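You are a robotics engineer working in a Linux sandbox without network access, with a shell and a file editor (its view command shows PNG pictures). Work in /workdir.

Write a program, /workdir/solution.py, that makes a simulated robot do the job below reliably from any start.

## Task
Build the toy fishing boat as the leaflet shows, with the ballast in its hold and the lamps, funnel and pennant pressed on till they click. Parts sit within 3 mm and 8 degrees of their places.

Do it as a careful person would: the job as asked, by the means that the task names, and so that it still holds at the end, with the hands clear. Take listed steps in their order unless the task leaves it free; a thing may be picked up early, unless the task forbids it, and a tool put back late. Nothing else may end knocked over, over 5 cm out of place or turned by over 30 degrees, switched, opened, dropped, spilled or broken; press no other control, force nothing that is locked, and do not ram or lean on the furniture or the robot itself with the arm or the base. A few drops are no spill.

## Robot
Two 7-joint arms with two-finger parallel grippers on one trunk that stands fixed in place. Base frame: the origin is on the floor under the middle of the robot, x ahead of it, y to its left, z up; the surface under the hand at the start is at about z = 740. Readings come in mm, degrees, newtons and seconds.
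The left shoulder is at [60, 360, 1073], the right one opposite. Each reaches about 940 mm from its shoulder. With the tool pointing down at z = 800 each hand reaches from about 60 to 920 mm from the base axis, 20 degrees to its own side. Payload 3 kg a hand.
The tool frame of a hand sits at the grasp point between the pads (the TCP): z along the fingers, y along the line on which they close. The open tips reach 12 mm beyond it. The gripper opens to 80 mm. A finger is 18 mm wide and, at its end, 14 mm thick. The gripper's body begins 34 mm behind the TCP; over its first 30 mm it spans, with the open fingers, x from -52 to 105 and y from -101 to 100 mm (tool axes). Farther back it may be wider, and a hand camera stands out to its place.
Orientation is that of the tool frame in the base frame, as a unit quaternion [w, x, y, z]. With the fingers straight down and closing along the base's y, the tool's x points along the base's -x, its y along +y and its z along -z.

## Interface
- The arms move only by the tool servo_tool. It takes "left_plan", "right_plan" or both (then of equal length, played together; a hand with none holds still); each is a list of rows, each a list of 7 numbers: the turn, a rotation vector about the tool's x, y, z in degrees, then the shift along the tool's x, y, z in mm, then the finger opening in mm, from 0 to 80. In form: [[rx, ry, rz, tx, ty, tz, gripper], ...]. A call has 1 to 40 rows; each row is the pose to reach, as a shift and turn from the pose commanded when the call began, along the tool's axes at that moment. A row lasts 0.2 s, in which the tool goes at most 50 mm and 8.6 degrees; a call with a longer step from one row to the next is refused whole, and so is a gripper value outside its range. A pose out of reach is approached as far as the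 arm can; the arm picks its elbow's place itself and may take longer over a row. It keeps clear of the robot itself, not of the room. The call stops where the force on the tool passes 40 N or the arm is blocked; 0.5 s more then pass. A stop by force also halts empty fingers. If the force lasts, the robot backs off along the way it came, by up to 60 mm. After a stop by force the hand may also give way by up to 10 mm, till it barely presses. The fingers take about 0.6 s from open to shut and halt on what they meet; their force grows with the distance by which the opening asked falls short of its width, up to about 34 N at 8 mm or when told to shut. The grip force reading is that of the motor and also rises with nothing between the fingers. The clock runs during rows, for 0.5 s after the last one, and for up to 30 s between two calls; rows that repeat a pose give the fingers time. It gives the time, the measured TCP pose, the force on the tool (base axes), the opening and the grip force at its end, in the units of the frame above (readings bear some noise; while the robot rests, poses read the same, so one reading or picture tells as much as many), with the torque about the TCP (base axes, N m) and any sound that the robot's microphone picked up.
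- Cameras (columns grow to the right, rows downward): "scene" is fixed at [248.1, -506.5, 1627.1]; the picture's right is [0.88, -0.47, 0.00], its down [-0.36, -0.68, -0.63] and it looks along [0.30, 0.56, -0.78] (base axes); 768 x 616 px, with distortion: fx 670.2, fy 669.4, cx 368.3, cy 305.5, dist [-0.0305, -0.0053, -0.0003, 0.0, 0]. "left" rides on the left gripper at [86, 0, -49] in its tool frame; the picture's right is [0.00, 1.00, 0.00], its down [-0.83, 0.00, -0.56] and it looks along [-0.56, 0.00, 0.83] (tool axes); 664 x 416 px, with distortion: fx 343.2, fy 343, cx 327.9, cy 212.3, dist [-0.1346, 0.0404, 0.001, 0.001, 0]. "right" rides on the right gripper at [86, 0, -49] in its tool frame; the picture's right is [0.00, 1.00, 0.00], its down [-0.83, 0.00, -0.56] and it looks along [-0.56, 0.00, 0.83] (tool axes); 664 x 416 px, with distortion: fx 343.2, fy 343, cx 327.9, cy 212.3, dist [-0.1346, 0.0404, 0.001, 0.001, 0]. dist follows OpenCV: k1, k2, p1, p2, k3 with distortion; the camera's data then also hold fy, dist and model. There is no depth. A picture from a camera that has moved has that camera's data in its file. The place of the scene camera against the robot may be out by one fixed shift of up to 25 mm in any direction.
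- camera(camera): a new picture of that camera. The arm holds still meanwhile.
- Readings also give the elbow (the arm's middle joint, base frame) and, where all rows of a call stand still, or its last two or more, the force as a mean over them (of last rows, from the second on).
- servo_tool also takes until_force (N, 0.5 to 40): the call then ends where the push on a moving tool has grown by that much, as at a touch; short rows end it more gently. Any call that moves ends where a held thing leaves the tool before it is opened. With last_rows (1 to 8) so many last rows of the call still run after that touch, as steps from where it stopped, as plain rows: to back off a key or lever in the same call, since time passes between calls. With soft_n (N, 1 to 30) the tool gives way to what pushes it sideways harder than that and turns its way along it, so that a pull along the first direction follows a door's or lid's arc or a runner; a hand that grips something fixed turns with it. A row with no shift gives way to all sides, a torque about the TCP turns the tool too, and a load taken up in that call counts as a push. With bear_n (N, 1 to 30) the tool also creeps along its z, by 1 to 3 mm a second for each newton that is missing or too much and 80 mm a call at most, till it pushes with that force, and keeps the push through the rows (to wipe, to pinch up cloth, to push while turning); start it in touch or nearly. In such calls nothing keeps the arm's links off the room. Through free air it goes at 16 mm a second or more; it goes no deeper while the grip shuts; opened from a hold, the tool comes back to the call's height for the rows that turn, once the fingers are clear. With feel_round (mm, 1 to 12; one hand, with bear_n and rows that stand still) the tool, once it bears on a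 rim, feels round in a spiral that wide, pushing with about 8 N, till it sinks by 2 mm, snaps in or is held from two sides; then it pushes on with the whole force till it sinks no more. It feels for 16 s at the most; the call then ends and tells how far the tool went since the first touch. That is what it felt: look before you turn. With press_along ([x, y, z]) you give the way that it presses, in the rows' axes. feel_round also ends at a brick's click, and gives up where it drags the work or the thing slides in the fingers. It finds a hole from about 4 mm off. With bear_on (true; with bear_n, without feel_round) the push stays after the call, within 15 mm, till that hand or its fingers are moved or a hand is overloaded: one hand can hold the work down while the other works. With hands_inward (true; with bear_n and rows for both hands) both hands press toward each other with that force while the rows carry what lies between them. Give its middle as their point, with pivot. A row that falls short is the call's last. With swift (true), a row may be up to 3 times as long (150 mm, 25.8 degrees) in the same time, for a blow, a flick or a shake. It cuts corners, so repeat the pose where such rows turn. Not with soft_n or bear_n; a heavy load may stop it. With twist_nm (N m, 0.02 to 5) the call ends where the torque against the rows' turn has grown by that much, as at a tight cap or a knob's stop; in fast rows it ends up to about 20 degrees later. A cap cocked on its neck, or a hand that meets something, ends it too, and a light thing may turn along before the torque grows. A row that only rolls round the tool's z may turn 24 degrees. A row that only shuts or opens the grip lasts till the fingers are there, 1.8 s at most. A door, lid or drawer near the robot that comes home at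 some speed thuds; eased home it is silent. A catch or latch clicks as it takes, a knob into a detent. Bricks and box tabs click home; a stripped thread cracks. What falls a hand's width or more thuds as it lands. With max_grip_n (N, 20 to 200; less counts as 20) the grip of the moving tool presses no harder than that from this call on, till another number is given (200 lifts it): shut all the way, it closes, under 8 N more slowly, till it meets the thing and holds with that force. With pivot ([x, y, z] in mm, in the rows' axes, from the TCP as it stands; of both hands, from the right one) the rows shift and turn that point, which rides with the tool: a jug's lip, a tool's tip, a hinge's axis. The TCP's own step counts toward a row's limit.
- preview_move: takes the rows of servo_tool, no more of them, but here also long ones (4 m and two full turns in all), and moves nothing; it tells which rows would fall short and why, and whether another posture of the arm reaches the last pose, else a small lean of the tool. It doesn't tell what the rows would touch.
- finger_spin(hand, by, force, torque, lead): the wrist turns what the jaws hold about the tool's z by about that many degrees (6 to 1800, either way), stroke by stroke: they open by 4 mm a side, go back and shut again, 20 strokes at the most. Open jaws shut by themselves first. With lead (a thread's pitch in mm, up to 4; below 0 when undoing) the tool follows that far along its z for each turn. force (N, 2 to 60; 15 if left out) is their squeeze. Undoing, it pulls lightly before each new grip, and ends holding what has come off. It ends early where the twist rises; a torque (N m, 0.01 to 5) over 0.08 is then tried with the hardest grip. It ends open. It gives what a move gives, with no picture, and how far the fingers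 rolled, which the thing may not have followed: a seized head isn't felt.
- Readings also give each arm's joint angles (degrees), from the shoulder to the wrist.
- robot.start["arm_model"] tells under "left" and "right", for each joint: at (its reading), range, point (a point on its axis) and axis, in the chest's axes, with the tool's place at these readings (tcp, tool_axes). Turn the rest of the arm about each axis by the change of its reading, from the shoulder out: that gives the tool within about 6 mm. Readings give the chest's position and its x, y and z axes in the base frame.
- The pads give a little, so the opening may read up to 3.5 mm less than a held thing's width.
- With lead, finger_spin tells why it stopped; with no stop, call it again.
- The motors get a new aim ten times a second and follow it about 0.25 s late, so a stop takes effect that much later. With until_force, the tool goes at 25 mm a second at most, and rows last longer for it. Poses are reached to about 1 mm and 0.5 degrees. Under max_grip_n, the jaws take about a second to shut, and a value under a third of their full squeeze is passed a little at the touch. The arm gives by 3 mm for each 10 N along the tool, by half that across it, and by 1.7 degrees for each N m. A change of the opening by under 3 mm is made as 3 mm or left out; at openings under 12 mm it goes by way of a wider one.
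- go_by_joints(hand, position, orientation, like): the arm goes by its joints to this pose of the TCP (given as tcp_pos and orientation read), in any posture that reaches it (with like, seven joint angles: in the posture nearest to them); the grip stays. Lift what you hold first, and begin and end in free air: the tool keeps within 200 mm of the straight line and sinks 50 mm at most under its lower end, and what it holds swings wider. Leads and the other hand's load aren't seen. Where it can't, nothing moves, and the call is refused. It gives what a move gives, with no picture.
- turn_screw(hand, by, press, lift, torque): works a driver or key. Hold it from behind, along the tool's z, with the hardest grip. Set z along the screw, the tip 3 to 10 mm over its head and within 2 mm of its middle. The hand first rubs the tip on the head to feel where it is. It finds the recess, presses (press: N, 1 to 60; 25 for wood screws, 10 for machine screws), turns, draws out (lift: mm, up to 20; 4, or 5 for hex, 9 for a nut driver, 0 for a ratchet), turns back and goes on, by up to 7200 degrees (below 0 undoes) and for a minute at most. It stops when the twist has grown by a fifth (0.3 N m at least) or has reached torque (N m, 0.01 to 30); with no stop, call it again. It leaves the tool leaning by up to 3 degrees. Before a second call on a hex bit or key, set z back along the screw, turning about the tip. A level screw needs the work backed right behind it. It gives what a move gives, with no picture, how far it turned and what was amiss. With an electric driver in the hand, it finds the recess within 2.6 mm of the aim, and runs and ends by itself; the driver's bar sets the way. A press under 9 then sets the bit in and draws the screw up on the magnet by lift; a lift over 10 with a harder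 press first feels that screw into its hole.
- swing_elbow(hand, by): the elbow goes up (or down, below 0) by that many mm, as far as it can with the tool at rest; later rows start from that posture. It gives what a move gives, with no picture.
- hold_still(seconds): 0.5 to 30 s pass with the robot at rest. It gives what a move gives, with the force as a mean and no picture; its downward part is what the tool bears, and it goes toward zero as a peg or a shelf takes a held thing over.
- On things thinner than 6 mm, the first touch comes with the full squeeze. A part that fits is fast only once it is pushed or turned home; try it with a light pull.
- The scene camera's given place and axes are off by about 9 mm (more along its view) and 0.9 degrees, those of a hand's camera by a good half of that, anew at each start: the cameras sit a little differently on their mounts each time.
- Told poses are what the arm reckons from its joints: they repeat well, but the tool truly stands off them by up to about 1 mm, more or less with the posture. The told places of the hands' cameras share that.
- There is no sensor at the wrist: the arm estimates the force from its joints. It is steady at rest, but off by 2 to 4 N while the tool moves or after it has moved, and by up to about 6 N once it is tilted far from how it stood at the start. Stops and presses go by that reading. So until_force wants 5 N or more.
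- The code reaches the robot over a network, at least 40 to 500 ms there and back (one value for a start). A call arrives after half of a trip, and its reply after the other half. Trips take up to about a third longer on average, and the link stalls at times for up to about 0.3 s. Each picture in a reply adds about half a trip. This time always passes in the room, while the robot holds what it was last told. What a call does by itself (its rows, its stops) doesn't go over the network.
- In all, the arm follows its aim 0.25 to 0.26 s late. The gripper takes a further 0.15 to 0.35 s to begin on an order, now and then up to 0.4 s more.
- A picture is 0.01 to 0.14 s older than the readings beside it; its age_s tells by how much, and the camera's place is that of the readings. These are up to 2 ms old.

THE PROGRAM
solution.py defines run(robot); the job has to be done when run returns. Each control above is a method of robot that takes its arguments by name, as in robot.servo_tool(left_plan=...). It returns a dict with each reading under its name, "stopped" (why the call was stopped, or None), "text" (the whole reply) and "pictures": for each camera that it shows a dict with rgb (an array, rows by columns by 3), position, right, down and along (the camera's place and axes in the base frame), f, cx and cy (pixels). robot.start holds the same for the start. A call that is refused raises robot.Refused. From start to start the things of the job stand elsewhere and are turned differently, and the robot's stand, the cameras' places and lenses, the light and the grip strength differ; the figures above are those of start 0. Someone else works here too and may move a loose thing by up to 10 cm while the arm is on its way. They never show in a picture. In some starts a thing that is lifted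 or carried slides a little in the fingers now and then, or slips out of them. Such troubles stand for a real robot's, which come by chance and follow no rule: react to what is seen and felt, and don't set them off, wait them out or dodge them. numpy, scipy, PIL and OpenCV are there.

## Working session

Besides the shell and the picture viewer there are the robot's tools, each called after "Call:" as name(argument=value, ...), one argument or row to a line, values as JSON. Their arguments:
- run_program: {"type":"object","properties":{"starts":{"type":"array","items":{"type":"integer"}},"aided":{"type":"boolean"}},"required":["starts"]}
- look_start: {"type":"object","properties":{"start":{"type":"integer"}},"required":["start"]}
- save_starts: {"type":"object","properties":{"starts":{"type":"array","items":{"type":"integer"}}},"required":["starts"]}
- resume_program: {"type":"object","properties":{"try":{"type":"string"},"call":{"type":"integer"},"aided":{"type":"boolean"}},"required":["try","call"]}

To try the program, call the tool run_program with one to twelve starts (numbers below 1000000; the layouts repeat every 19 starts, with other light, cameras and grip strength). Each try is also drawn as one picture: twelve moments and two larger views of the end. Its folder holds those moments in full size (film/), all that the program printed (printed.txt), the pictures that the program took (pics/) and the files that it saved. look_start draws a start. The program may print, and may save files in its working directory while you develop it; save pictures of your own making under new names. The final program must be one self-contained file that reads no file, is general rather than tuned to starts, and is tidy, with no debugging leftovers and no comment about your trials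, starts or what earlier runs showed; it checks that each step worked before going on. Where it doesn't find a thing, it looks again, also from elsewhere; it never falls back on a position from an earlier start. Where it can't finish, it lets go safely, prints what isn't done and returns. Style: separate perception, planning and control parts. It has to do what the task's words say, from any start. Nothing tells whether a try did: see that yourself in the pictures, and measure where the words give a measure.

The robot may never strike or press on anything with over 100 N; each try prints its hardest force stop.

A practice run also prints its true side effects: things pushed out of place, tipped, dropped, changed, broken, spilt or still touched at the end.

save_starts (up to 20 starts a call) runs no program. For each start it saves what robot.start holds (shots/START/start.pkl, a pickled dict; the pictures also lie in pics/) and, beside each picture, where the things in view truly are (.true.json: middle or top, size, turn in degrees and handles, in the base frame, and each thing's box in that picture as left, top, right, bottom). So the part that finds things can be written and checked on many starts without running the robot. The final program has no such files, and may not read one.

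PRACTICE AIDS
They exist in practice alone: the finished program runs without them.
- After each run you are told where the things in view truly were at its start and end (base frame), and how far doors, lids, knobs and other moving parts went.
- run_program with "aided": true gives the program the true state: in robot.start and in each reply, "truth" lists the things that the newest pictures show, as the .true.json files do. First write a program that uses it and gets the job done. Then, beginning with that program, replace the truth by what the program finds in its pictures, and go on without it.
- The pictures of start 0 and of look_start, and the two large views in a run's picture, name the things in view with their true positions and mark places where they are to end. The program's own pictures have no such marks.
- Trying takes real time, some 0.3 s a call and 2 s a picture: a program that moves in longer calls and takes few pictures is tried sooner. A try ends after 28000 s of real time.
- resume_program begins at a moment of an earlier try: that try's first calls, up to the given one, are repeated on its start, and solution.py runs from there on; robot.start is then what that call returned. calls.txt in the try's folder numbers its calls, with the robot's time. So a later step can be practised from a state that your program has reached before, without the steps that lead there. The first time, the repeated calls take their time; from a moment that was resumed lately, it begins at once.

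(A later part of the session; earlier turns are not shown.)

Call:
run_program(
  starts=[3018,3001,3002,3003,3004,3005,3006,3007,3008,3009],
)

```text
start 3018: the program ran to its end; ended at 1432 s after 562 calls; force stops 0; side effects: none; picture: runs/050_start3018/film.png
truly, at the start (base frame, mm): ballast weight middle [875.0, -270.0, 750.0], turned 71.0 degrees; hatch cover middle [465.0, -95.0, 751.0], turned -46.0 degrees; deck house middle [683.0, 386.0, 752.0], turned 105.0 degrees; wheelhouse middle [593.0, 360.0, 753.0], turned -157.0 degrees; wheelhouse roof middle [770.0, 330.0, 744.0], turned -114.0 degrees; net drum middle [783.0, 436.0, 755.0], turned 173.0 degrees; toy lifebuoy middle [492.0, 67.0, 745.0], turned -44.0 degrees; mast middle [697.0, -261.0, 809.0], turned -96.0 degrees; lookout tub middle [775.0, -178.0, 747.0], turned 24.0 degrees; roof lamp middle [808.0, -108.0, 747.0], turned -96.0 degrees; port lamp middle [790.0, 87.0, 747.0], turned -151.0 degrees; starboard lamp middle [841.0, 25.0, 747.0], turned -143.0 degrees; ship funnel middle [787.0, 228.0, 752.0], turned 110.0 degrees; pennant middle [603.0, -188.0, 745.0], turned 154.0 degrees; mast block middle [697.0, -261.0, 754.0], turned -96.0 degrees; toy hull middle [660.0, 50.0, 809.0], turned -90.0 degrees
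truly, at the end (base frame, mm): hatch cover middle [660.0, -18.0, 802.0], turned -90.0 degrees; deck house middle [660.0, 65.0, 809.0], turned -90.0 degrees; wheelhouse middle [660.0, 43.0, 834.0], turned -179.0 degrees; wheelhouse roof middle [660.0, 42.0, 851.0], turned -180.0 degrees; net drum middle [660.0, 148.0, 814.0], turned 90.0 degrees; toy lifebuoy middle [660.0, 199.0, 802.0], turned 92.0 degrees; mast middle [660.0, -75.0, 830.0], turned -112.0 degrees; lookout tub middle [660.0, -75.0, 871.0], turned -64.0 degrees; roof lamp middle [660.0, 43.0, 867.0], turned -124.0 degrees; port lamp middle [702.0, 43.0, 807.0], turned -89.0 degrees; starboard lamp middle [618.0, 43.0, 807.0], turned -179.0 degrees; ship funnel middle [660.0, 91.0, 840.0], turned -138.0 degrees; pennant middle [660.0, -89.0, 898.0], turned -90.0 degrees
deck house: it has slipped out of the fingers
funnel: it does not go onto its seat
pennant: it has slipped out of the fingers
The boat is built.

start 3001: the program ran to its end; ended at 1288 s after 510 calls; force stops 0; side effects: none; picture: runs/050_start3001/film.png
truly, at the start (base frame, mm): ballast weight middle [796.0, -350.0, 750.0], turned -18.0 degrees; hatch cover middle [476.0, 52.0, 751.0], turned 89.0 degrees; deck house middle [675.0, 378.0, 752.0], turned -142.0 degrees; wheelhouse middle [625.0, 247.0, 753.0], turned 127.0 degrees; wheelhouse roof middle [495.0, 232.0, 744.0], turned -106.0 degrees; net drum middle [746.0, 242.0, 755.0], turned 122.0 degrees; toy lifebuoy middle [782.0, -28.0, 745.0], turned -121.0 degrees; mast middle [866.0, -231.0, 809.0], turned -74.0 degrees; lookout tub middle [597.0, -270.0, 747.0], turned -105.0 degrees; roof lamp middle [804.0, -83.0, 747.0], turned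 -55.0 degrees; port lamp middle [806.0, 46.0, 747.0], turned -147.0 degrees; starboard lamp middle [481.0, -31.0, 747.0], turned 36.0 degrees; ship funnel middle [751.0, -104.0, 752.0], turned 76.0 degrees; pennant middle [704.0, -216.0, 745.0], turned -23.0 degrees; toy hull middle [660.0, 0.0, 809.0], turned -90.0 degrees; mast block middle [866.0, -231.0, 754.0], turned -74.0 degrees
truly, at the end (base frame, mm): hatch cover middle [660.0, -67.0, 802.0], turned -90.0 degrees; deck house middle [660.0, 18.0, 809.0], turned -89.0 degrees; wheelhouse middle [660.0, -6.0, 834.0], turned 90.0 degrees; wheelhouse roof middle [660.0, -5.0, 851.0], turned -180.0 degrees; net drum middle [660.0, 101.0, 814.0], turned 90.0 degrees; toy lifebuoy middle [660.0, 151.0, 802.0], turned -178.0 degrees; mast middle [660.0, -123.0, 830.0], turned -164.0 degrees; lookout tub middle [660.0, -124.0, 871.0], turned 157.0 degrees; roof lamp middle [660.0, -5.0, 867.0], turned -92.0 degrees; port lamp middle [702.0, -5.0, 807.0], turned 177.0 degrees; starboard lamp middle [618.0, -5.0, 807.0], turned -177.0 degrees; ship funnel middle [660.0, 43.0, 840.0], turned -40.0 degrees; pennant middle [660.0, -137.0, 898.0], turned -91.0 degrees
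net drum: it has slipped out of the fingers
deck house: it is not where it was
The boat is built.

start 3002: the program ran to its end; ended at 1234 s after 483 calls; force stops 0; side effects: none; picture: runs/050_start3002/film.png
truly, at the start (base frame, mm): ballast weight middle [717.0, -320.0, 750.0], turned 56.0 degrees; hatch cover middle [543.0, -148.0, 751.0], turned 68.0 degrees; deck house middle [468.0, 300.0, 752.0], turned 79.0 degrees; wheelhouse middle [679.0, 399.0, 753.0], turned 76.0 degrees; wheelhouse roof middle [468.0, 108.0, 744.0], turned -25.0 degrees; net drum middle [700.0, 325.0, 755.0], turned 121.0 degrees; toy lifebuoy middle [784.0, 209.0, 745.0], turned 125.0 degrees; mast middle [660.0, -197.0, 809.0], turned -61.0 degrees; lookout tub middle [453.0, -150.0, 747.0], turned -123.0 degrees; roof lamp middle [381.0, 26.0, 747.0], turned 42.0 degrees; port lamp middle [576.0, -337.0, 747.0], turned 30.0 degrees; starboard lamp middle [738.0, -99.0, 747.0], turned 138.0 degrees; ship funnel middle [805.0, 288.0, 752.0], turned 45.0 degrees; pennant middle [576.0, -271.0, 745.0], turned 109.0 degrees; toy hull middle [610.0, 100.0, 809.0], turned -90.0 degrees
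truly, at the end (base frame, mm): hatch cover middle [609.0, 35.0, 802.0], turned 90.0 degrees; deck house middle [609.0, 119.0, 809.0], turned -90.0 degrees; wheelhouse middle [609.0, 96.0, 834.0], turned 180.0 degrees; wheelhouse roof middle [610.0, 96.0, 851.0], turned 90.0 degrees; net drum middle [610.0, 202.0, 814.0], turned -90.0 degrees; toy lifebuoy middle [610.0, 252.0, 802.0], turned 3.0 degrees; mast middle [609.0, -22.0, 830.0], turned -123.0 degrees; lookout tub middle [609.0, -22.0, 871.0], turned -162.0 degrees; roof lamp middle [610.0, 96.0, 867.0], turned -55.0 degrees; port lamp middle [652.0, 95.0, 807.0], turned -61.0 degrees; starboard lamp middle [568.0, 96.0, 807.0], turned 126.0 degrees; ship funnel middle [610.0, 144.0, 840.0], turned -6.0 degrees; pennant middle [609.0, -35.0, 898.0], turned -89.0 degrees
funnel: the left arm was stopped: it fell short
funnel: the left arm was stopped: it fell short
wheelhouse: it has slipped out of the fingers
The boat is built.

start 3003: the program ran to its end; ended at 1077 s after 438 calls; force stops 0; side effects: none; picture: runs/050_start3003/film.png
truly, at the start (base frame, mm): ballast weight middle [471.0, -13.0, 750.0], turned -3.0 degrees; hatch cover middle [754.0, -342.0, 751.0], turned 153.0 degrees; deck house middle [611.0, 259.0, 752.0], turned -98.0 degrees; wheelhouse middle [716.0, 251.0, 753.0], turned -174.0 degrees; wheelhouse roof middle [596.0, 359.0, 744.0], turned 66.0 degrees; net drum middle [784.0, 359.0, 755.0], turned -13.0 degrees; toy lifebuoy middle [735.0, 159.0, 745.0], turned -56.0 degrees; mast middle [769.0, -254.0, 809.0], turned -103.0 degrees; lookout tub middle [527.0, -303.0, 747.0], turned -161.0 degrees; roof lamp middle [648.0, -253.0, 747.0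], turned -32.0 degrees; port lamp middle [731.0, -79.0, 747.0], turned -104.0 degrees; starboard lamp middle [455.0, 158.0, 747.0], turned -179.0 degrees; ship funnel middle [707.0, 19.0, 752.0], turned 114.0 degrees; pennant middle [628.0, -428.0, 745.0], turned 168.0 degrees; mast block middle [769.0, -254.0, 754.0], turned -103.0 degrees; toy hull middle [610.0, 0.0, 809.0], turned -90.0 degrees
truly, at the end (base frame, mm): hatch cover middle [610.0, -68.0, 802.0], turned 90.0 degrees; deck house middle [610.0, 17.0, 809.0], turned -90.0 degrees; wheelhouse middle [611.0, -7.0, 834.0], turned -180.0 degrees; wheelhouse roof middle [611.0, -6.0, 851.0], turned 0.0 degrees; net drum middle [610.0, 99.0, 814.0], turned -90.0 degrees; toy lifebuoy middle [610.0, 150.0, 802.0], turned 2.0 degrees; mast middle [610.0, -124.0, 830.0], turned 166.0 degrees; lookout tub middle [610.0, -124.0, 871.0], turned 80.0 degrees; roof lamp middle [610.0, -7.0, 867.0], turned -92.0 degrees; port lamp middle [652.0, -7.0, 807.0], turned -169.0 degrees; starboard lamp middle [568.0, -7.0, 807.0], turned 47.0 degrees; ship funnel middle [610.0, 41.0, 840.0], turned -103.0 degrees; pennant middle [611.0, -138.0, 898.0], turned -90.0 degrees
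lookout tub: it has slipped out of the fingers
The boat is built.

start 3004: the program ran to its end; ended at 1307 s after 490 calls; force stops 0; side effects: none; picture: runs/050_start3004/film.png
truly, at the start (base frame, mm): ballast weight middle [543.0, -239.0, 750.0], turned -86.0 degrees; hatch cover middle [461.0, 56.0, 751.0], turned 71.0 degrees; deck house middle [371.0, 227.0, 752.0], turned -130.0 degrees; wheelhouse middle [615.0, 332.0, 753.0], turned -64.0 degrees; wheelhouse roof middle [694.0, 420.0, 744.0], turned -89.0 degrees; net drum middle [718.0, 221.0, 755.0], turned -64.0 degrees; toy lifebuoy middle [798.0, 337.0, 745.0], turned -75.0 degrees; mast middle [723.0, -178.0, 809.0], turned -103.0 degrees; lookout tub middle [761.0, -269.0, 747.0], turned -169.0 degrees; roof lamp middle [679.0, -250.0, 747.0], turned -138.0 degrees; port lamp middle [464.0, 150.0, 747.0], turned 50.0 degrees; starboard lamp middle [429.0, -15.0, 747.0], turned 126.0 degrees; ship funnel middle [785.0, 25.0, 752.0], turned 11.0 degrees; pennant middle [450.0, -195.0, 745.0], turned 27.0 degrees; toy hull middle [610.0, 50.0, 809.0], turned -90.0 degrees; mast block middle [723.0, -178.0, 754.0], turned -103.0 degrees
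truly, at the end (base frame, mm): hatch cover middle [609.0, -14.0, 802.0], turned -91.0 degrees; deck house middle [610.0, 70.0, 809.0], turned -90.0 degrees; wheelhouse middle [609.0, 47.0, 834.0], turned -90.0 degrees; wheelhouse roof middle [610.0, 47.0, 851.0], turned -90.0 degrees; net drum middle [610.0, 153.0, 814.0], turned 90.0 degrees; toy lifebuoy middle [610.0, 203.0, 802.0], turned 0.0 degrees; mast middle [609.0, -71.0, 830.0], turned 165.0 degrees; lookout tub middle [609.0, -71.0, 871.0], turned 97.0 degrees; roof lamp middle [610.0, 47.0, 867.0], turned -60.0 degrees; port lamp middle [652.0, 47.0, 807.0], turned -5.0 degrees; starboard lamp middle [568.0, 47.0, 807.0], turned 58.0 degrees; ship funnel middle [610.0, 95.0, 840.0], turned 59.0 degrees; pennant middle [609.0, -85.0, 898.0], turned -91.0 degrees
pennant: it has slipped out of the fingers
pennant: it has slipped out of the fingers
The boat is built.

start 3005: the program ran to its end; ended at 1125 s after 456 calls; force stops 1, the hardest at 40 N; side effects: none; picture: runs/050_start3005/film.png
truly, at the start (base frame, mm): ballast weight middle [526.0, -332.0, 750.0], turned 26.0 degrees; hatch cover middle [702.0, -429.0, 751.0], turned -89.0 degrees; deck house middle [655.0, 260.0, 752.0], turned -139.0 degrees; wheelhouse middle [529.0, 259.0, 753.0], turned -167.0 degrees; wheelhouse roof middle [730.0, 12.0, 744.0], turned -173.0 degrees; net drum middle [743.0, 88.0, 755.0], turned 98.0 degrees; toy lifebuoy middle [453.0, 165.0, 745.0], turned 3.0 degrees; mast middle [730.0, -277.0, 809.0], turned -56.0 degrees; lookout tub middle [512.0, -429.0, 747.0], turned 93.0 degrees; roof lamp middle [445.0, -180.0, 747.0], turned -73.0 degrees; port lamp middle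 [647.0, -368.0, 747.0], turned 64.0 degrees; starboard lamp middle [887.0, -265.0, 747.0], turned 49.0 degrees; ship funnel middle [493.0, -42.0, 752.0], turned -43.0 degrees; pennant middle [403.0, -53.0, 745.0], turned -32.0 degrees; toy hull middle [610.0, -50.0, 809.0], turned -90.0 degrees; mast block middle [730.0, -277.0, 754.0], turned -56.0 degrees
truly, at the end (base frame, mm): hatch cover middle [610.0, -113.0, 802.0], turned 90.0 degrees; deck house middle [610.0, -29.0, 809.0], turned -90.0 degrees; wheelhouse middle [609.0, -52.0, 834.0], turned -180.0 degrees; wheelhouse roof middle [609.0, -52.0, 851.0], turned -90.0 degrees; net drum middle [610.0, 54.0, 814.0], turned 90.0 degrees; toy lifebuoy middle [610.0, 105.0, 802.0], turned 3.0 degrees; mast middle [608.0, -170.0, 830.0], turned -144.0 degrees; lookout tub middle [609.0, -171.0, 871.0], turned 5.0 degrees; roof lamp middle [609.0, -52.0, 867.0], turned -82.0 degrees; port lamp middle [651.0, -52.0, 807.0], turned 179.0 degrees; starboard lamp middle [567.0, -52.0, 807.0], turned 165.0 degrees; ship funnel middle [610.0, -4.0, 840.0], turned -130.0 degrees; pennant middle [608.0, -184.0, 898.0], turned -91.0 degrees
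The boat is built.

start 3006: the program ran to its end; ended at 1275 s after 517 calls; force stops 0; side effects: none; picture: runs/050_start3006/film.png
truly, at the start (base frame, mm): ballast weight middle [703.0, -331.0, 750.0], turned 37.0 degrees; hatch cover middle [566.0, -233.0, 751.0], turned 116.0 degrees; deck house middle [431.0, 295.0, 752.0], turned 41.0 degrees; wheelhouse middle [470.0, 108.0, 753.0], turned 35.0 degrees; wheelhouse roof middle [605.0, 392.0, 744.0], turned -55.0 degrees; net drum middle [751.0, 254.0, 755.0], turned -59.0 degrees; toy lifebuoy middle [800.0, 331.0, 745.0], turned -84.0 degrees; mast middle [779.0, -205.0, 809.0], turned -94.0 degrees; lookout tub middle [797.0, 63.0, 747.0], turned 46.0 degrees; roof lamp middle [350.0, -206.0, 747.0], turned -57.0 degrees; port lamp middle [722.0, 9.0, 747.0], turned 162.0 degrees; starboard lamp middle [771.0, -264.0, 747.0], turned 16.0 degrees; ship funnel middle [464.0, 16.0, 752.0], turned 168.0 degrees; pennant middle [475.0, -116.0, 745.0], turned -138.0 degrees; mast block middle [779.0, -205.0, 754.0], turned -94.0 degrees; toy hull middle [610.0, 50.0, 809.0], turned -90.0 degrees
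truly, at the end (base frame, mm): hatch cover middle [611.0, -16.0, 802.0], turned -90.0 degrees; deck house middle [611.0, 68.0, 809.0], turned -90.0 degrees; wheelhouse middle [611.0, 45.0, 834.0], turned -90.0 degrees; wheelhouse roof middle [611.0, 45.0, 851.0], turned -89.0 degrees; net drum middle [610.0, 150.0, 814.0], turned 90.0 degrees; toy lifebuoy middle [610.0, 200.0, 802.0], turned -4.0 degrees; mast middle [610.0, -74.0, 830.0], turned 128.0 degrees; lookout tub middle [611.0, -74.0, 871.0], turned -44.0 degrees; roof lamp middle [611.0, 45.0, 867.0], turned -88.0 degrees; port lamp middle [653.0, 45.0, 807.0], turned -102.0 degrees; starboard lamp middle [569.0, 45.0, 807.0], turned 91.0 degrees; ship funnel middle [611.0, 93.0, 840.0], turned -51.0 degrees; pennant middle [610.0, -87.0, 898.0], turned -91.0 degrees
hatch cover: it has slipped out of the fingers
wheelhouse: it has slipped out of the fingers
mast: it does not go onto its seat
The boat is built.

start 3007: the program ran to its end; ended at 1171 s after 460 calls; force stops 0; side effects: none; picture: runs/050_start3007/film.png
truly, at the start (base frame, mm): ballast weight middle [710.0, -219.0, 750.0], turned -40.0 degrees; hatch cover middle [480.0, -234.0, 751.0], turned -172.0 degrees; deck house middle [526.0, 397.0, 752.0], turned 168.0 degrees; wheelhouse middle [416.0, 207.0, 753.0], turned 66.0 degrees; wheelhouse roof middle [725.0, 442.0, 744.0], turned 115.0 degrees; net drum middle [642.0, 496.0, 755.0], turned -146.0 degrees; toy lifebuoy middle [804.0, 176.0, 745.0], turned 16.0 degrees; mast middle [813.0, -105.0, 809.0], turned -118.0 degrees; lookout tub middle [639.0, -164.0, 747.0], turned 153.0 degrees; roof lamp middle [539.0, -123.0, 747.0], turned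 -104.0 degrees; port lamp middle [772.0, -4.0, 747.0], turned -71.0 degrees; starboard lamp middle [538.0, 260.0, 747.0], turned -34.0 degrees; ship funnel middle [694.0, -56.0, 752.0], turned 171.0 degrees; pennant middle [496.0, 145.0, 745.0], turned -102.0 degrees; toy hull middle [660.0, 150.0, 809.0], turned -90.0 degrees; mast block middle [813.0, -105.0, 754.0], turned -118.0 degrees
truly, at the end (base frame, mm): hatch cover middle [660.0, 84.0, 802.0], turned 90.0 degrees; deck house middle [660.0, 168.0, 809.0], turned -90.0 degrees; wheelhouse middle [660.0, 145.0, 834.0], turned 0.0 degrees; wheelhouse roof middle [660.0, 145.0, 851.0], turned 90.0 degrees; net drum middle [660.0, 251.0, 814.0], turned 90.0 degrees; toy lifebuoy middle [660.0, 301.0, 802.0], turned -91.0 degrees; mast middle [660.0, 26.0, 830.0], turned 150.0 degrees; lookout tub middle [660.0, 26.0, 871.0], turned 63.0 degrees; roof lamp middle [660.0, 145.0, 867.0], turned -149.0 degrees; port lamp middle [702.0, 145.0, 807.0], turned -165.0 degrees; starboard lamp middle [618.0, 145.0, 807.0], turned 111.0 degrees; ship funnel middle [660.0, 193.0, 840.0], turned -109.0 degrees; pennant middle [660.0, 13.0, 898.0], turned -90.0 degrees
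starboard lamp: the fingers did not shut on it
The boat is built.

start 3008: the program ran to its end; ended at 1132 s after 450 calls; force stops 0; side effects: none; picture: runs/050_start3008/film.png
truly, at the start (base frame, mm): ballast weight middle [446.0, -275.0, 750.0], turned 83.0 degrees; hatch cover middle [799.0, -303.0, 751.0], turned -24.0 degrees; deck house middle [799.0, 266.0, 752.0], turned -27.0 degrees; wheelhouse middle [684.0, 349.0, 753.0], turned 6.0 degrees; wheelhouse roof middle [512.0, 366.0, 744.0], turned 170.0 degrees; net drum middle [830.0, -34.0, 755.0], turned -60.0 degrees; toy lifebuoy middle [452.0, 86.0, 745.0], turned 164.0 degrees; mast middle [668.0, -218.0, 809.0], turned -92.0 degrees; lookout tub middle [653.0, -334.0, 747.0], turned -110.0 degrees; roof lamp middle [770.0, -151.0, 747.0], turned -164.0 degrees; port lamp middle [746.0, -213.0, 747.0], turned 14.0 degrees; starboard lamp middle [446.0, -168.0, 747.0], turned -84.0 degrees; ship funnel middle [801.0, 84.0, 752.0], turned -22.0 degrees; pennant middle [525.0, -59.0, 745.0], turned -57.0 degrees; mast block middle [668.0, -218.0, 754.0], turned -92.0 degrees; toy hull middle [660.0, 50.0, 809.0], turned -90.0 degrees
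truly, at the end (base frame, mm): hatch cover middle [659.0, -14.0, 802.0], turned -90.0 degrees; deck house middle [660.0, 70.0, 809.0], turned -90.0 degrees; wheelhouse middle [660.0, 46.0, 834.0], turned -1.0 degrees; wheelhouse roof middle [660.0, 46.0, 851.0], turned -180.0 degrees; net drum middle [660.0, 153.0, 814.0], turned -90.0 degrees; toy lifebuoy middle [660.0, 202.0, 802.0], turned 90.0 degrees; mast middle [660.0, -72.0, 830.0], turned 180.0 degrees; lookout tub middle [660.0, -72.0, 871.0], turned 161.0 degrees; roof lamp middle [660.0, 46.0, 867.0], turned 168.0 degrees; port lamp middle [702.0, 46.0, 807.0], turned -3.0 degrees; starboard lamp middle [618.0, 46.0, 807.0], turned 74.0 degrees; ship funnel middle [660.0, 94.0, 840.0], turned -106.0 degrees; pennant middle [659.0, -85.0, 898.0], turned -91.0 degrees
The boat is built.

start 3009: the program ran to its end; ended at 1274 s after 503 calls; force stops 0; side effects: none; picture: runs/050_start3009/film.png
truly, at the start (base frame, mm): ballast weight middle [795.0, -307.0, 750.0], turned -95.0 degrees; hatch cover middle [529.0, -228.0, 751.0], turned -174.0 degrees; deck house middle [432.0, 144.0, 752.0], turned 13.0 degrees; wheelhouse middle [665.0, 377.0, 753.0], turned -125.0 degrees; wheelhouse roof middle [782.0, 435.0, 744.0], turned 23.0 degrees; net drum middle [396.0, 276.0, 755.0], turned -87.0 degrees; toy lifebuoy middle [549.0, 51.0, 745.0], turned 73.0 degrees; mast middle [725.0, -174.0, 809.0], turned -119.0 degrees; lookout tub middle [469.0, -65.0, 747.0], turned -153.0 degrees; roof lamp middle [563.0, -27.0, 747.0], turned -140.0 degrees; port lamp middle [802.0, -50.0, 747.0], turned 10.0 degrees; starboard lamp middle [876.0, 314.0, 747.0], turned -142.0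 degrees; ship funnel middle [789.0, 162.0, 752.0], turned -66.0 degrees; pennant middle [628.0, -160.0, 745.0], turned -97.0 degrees; toy hull middle [660.0, 100.0, 809.0], turned -90.0 degrees; mast block middle [725.0, -174.0, 754.0], turned -119.0 degrees
truly, at the end (base frame, mm): hatch cover middle [660.0, 31.0, 802.0], turned 90.0 degrees; deck house middle [661.0, 116.0, 809.0], turned -90.0 degrees; wheelhouse middle [660.0, 93.0, 834.0], turned 90.0 degrees; wheelhouse roof middle [661.0, 93.0, 851.0], turned 0.0 degrees; net drum middle [660.0, 199.0, 814.0], turned 90.0 degrees; toy lifebuoy middle [661.0, 249.0, 802.0], turned 6.0 degrees; mast middle [660.0, -26.0, 830.0], turned 169.0 degrees; lookout tub middle [659.0, -26.0, 871.0], turned 115.0 degrees; roof lamp middle [660.0, 93.0, 867.0], turned -61.0 degrees; port lamp middle [702.0, 93.0, 807.0], turned 92.0 degrees; starboard lamp middle [618.0, 93.0, 807.0], turned -122.0 degrees; ship funnel middle [660.0, 141.0, 840.0], turned 79.0 degrees; pennant middle [660.0, -39.0, 898.0], turned -88.0 degrees
ballast: it has slipped out of the fingers
funnel: it has slipped out of the fingers
The boat is built.
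```

```bash
cd /workdir && md5sum solution.py dev/final_v3.py && wc -l solution.py && python3 -m py_compile solution.py && echo compiled && ls runs | tail -14 && grep -n -E "open\(|np\.load|pickle|imread|imwrite|truth" solution.py | head
```

```text
daefcf70ea3cb0527a9aebeb29d3d96c  solution.py
daefcf70ea3cb0527a9aebeb29d3d96c  dev/final_v3.py
2106 solution.py
compiled
047_start2019
047_start2036
048_start2011
049_start2011
050_start3001
050_start3002
050_start3003
050_start3004
050_start3005
050_start3006
050_start3007
050_start3008
050_start3009
050_start3018
```

View /workdir/runs/050_start3005/film.png

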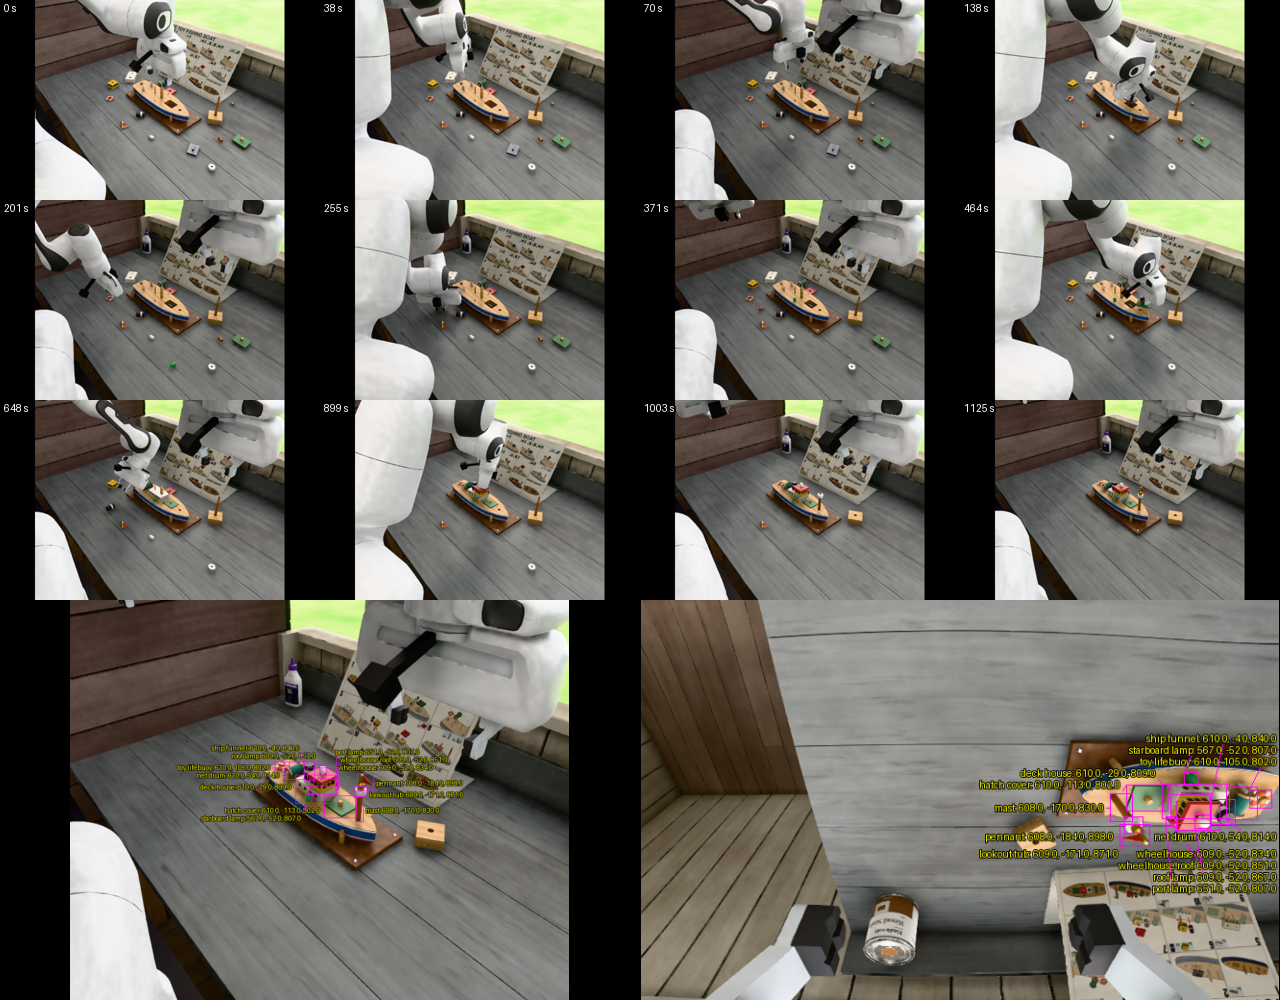

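```bash
cd /workdir/runs/050_start3005 && ls && cat printed.txt | head -60 && grep -n -i -E "force|stop" calls.txt | grep -v -i "until_force" | head -20
```

```text
calls.txt
film
film.png
pics
printed.txt
solution.py
The boat is built.
```

```bash
cd /workdir/runs && head -5 050_start3005/calls.txt | cut -c1-250; wc -l 050_start3005/calls.txt; for d in 050_*; do echo "== $d: $(md5sum < $d/solution.py | cut -c1-8)"; cat $d/printed.txt; done
```

```text
1 4.0 s servo_tool
2 6.6 s servo_tool
3 6.8 s camera
4 9.7 s servo_tool
5 9.8 s camera
456 050_start3005/calls.txt
== 050_start3001: daefcf70
net drum: it has slipped out of the fingers
deck house: it is not where it was
The boat is built.
== 050_start3002: daefcf70
funnel: the left arm was stopped: it fell short
funnel: the left arm was stopped: it fell short
wheelhouse: it has slipped out of the fingers
The boat is built.
== 050_start3003: daefcf70
lookout tub: it has slipped out of the fingers
The boat is built.
== 050_start3004: daefcf70
pennant: it has slipped out of the fingers
pennant: it has slipped out of the fingers
The boat is built.
== 050_start3005: daefcf70
The boat is built.
== 050_start3006: daefcf70
hatch cover: it has slipped out of the fingers
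wheelhouse: it has slipped out of the fingers
mast: it does not go onto its seat
The boat is built.
== 050_start3007: daefcf70
starboard lamp: the fingers did not shut on it
The boat is built.
== 050_start3008: daefcf70
The boat is built.
== 050_start3009: daefcf70
ballast: it has slipped out of the fingers
funnel: it has slipped out of the fingers
The boat is built.
== 050_start3018: daefcf70
deck house: it has slipped out of the fingers
funnel: it does not go onto its seat
pennant: it has slipped out of the fingers
The boat is built.
```

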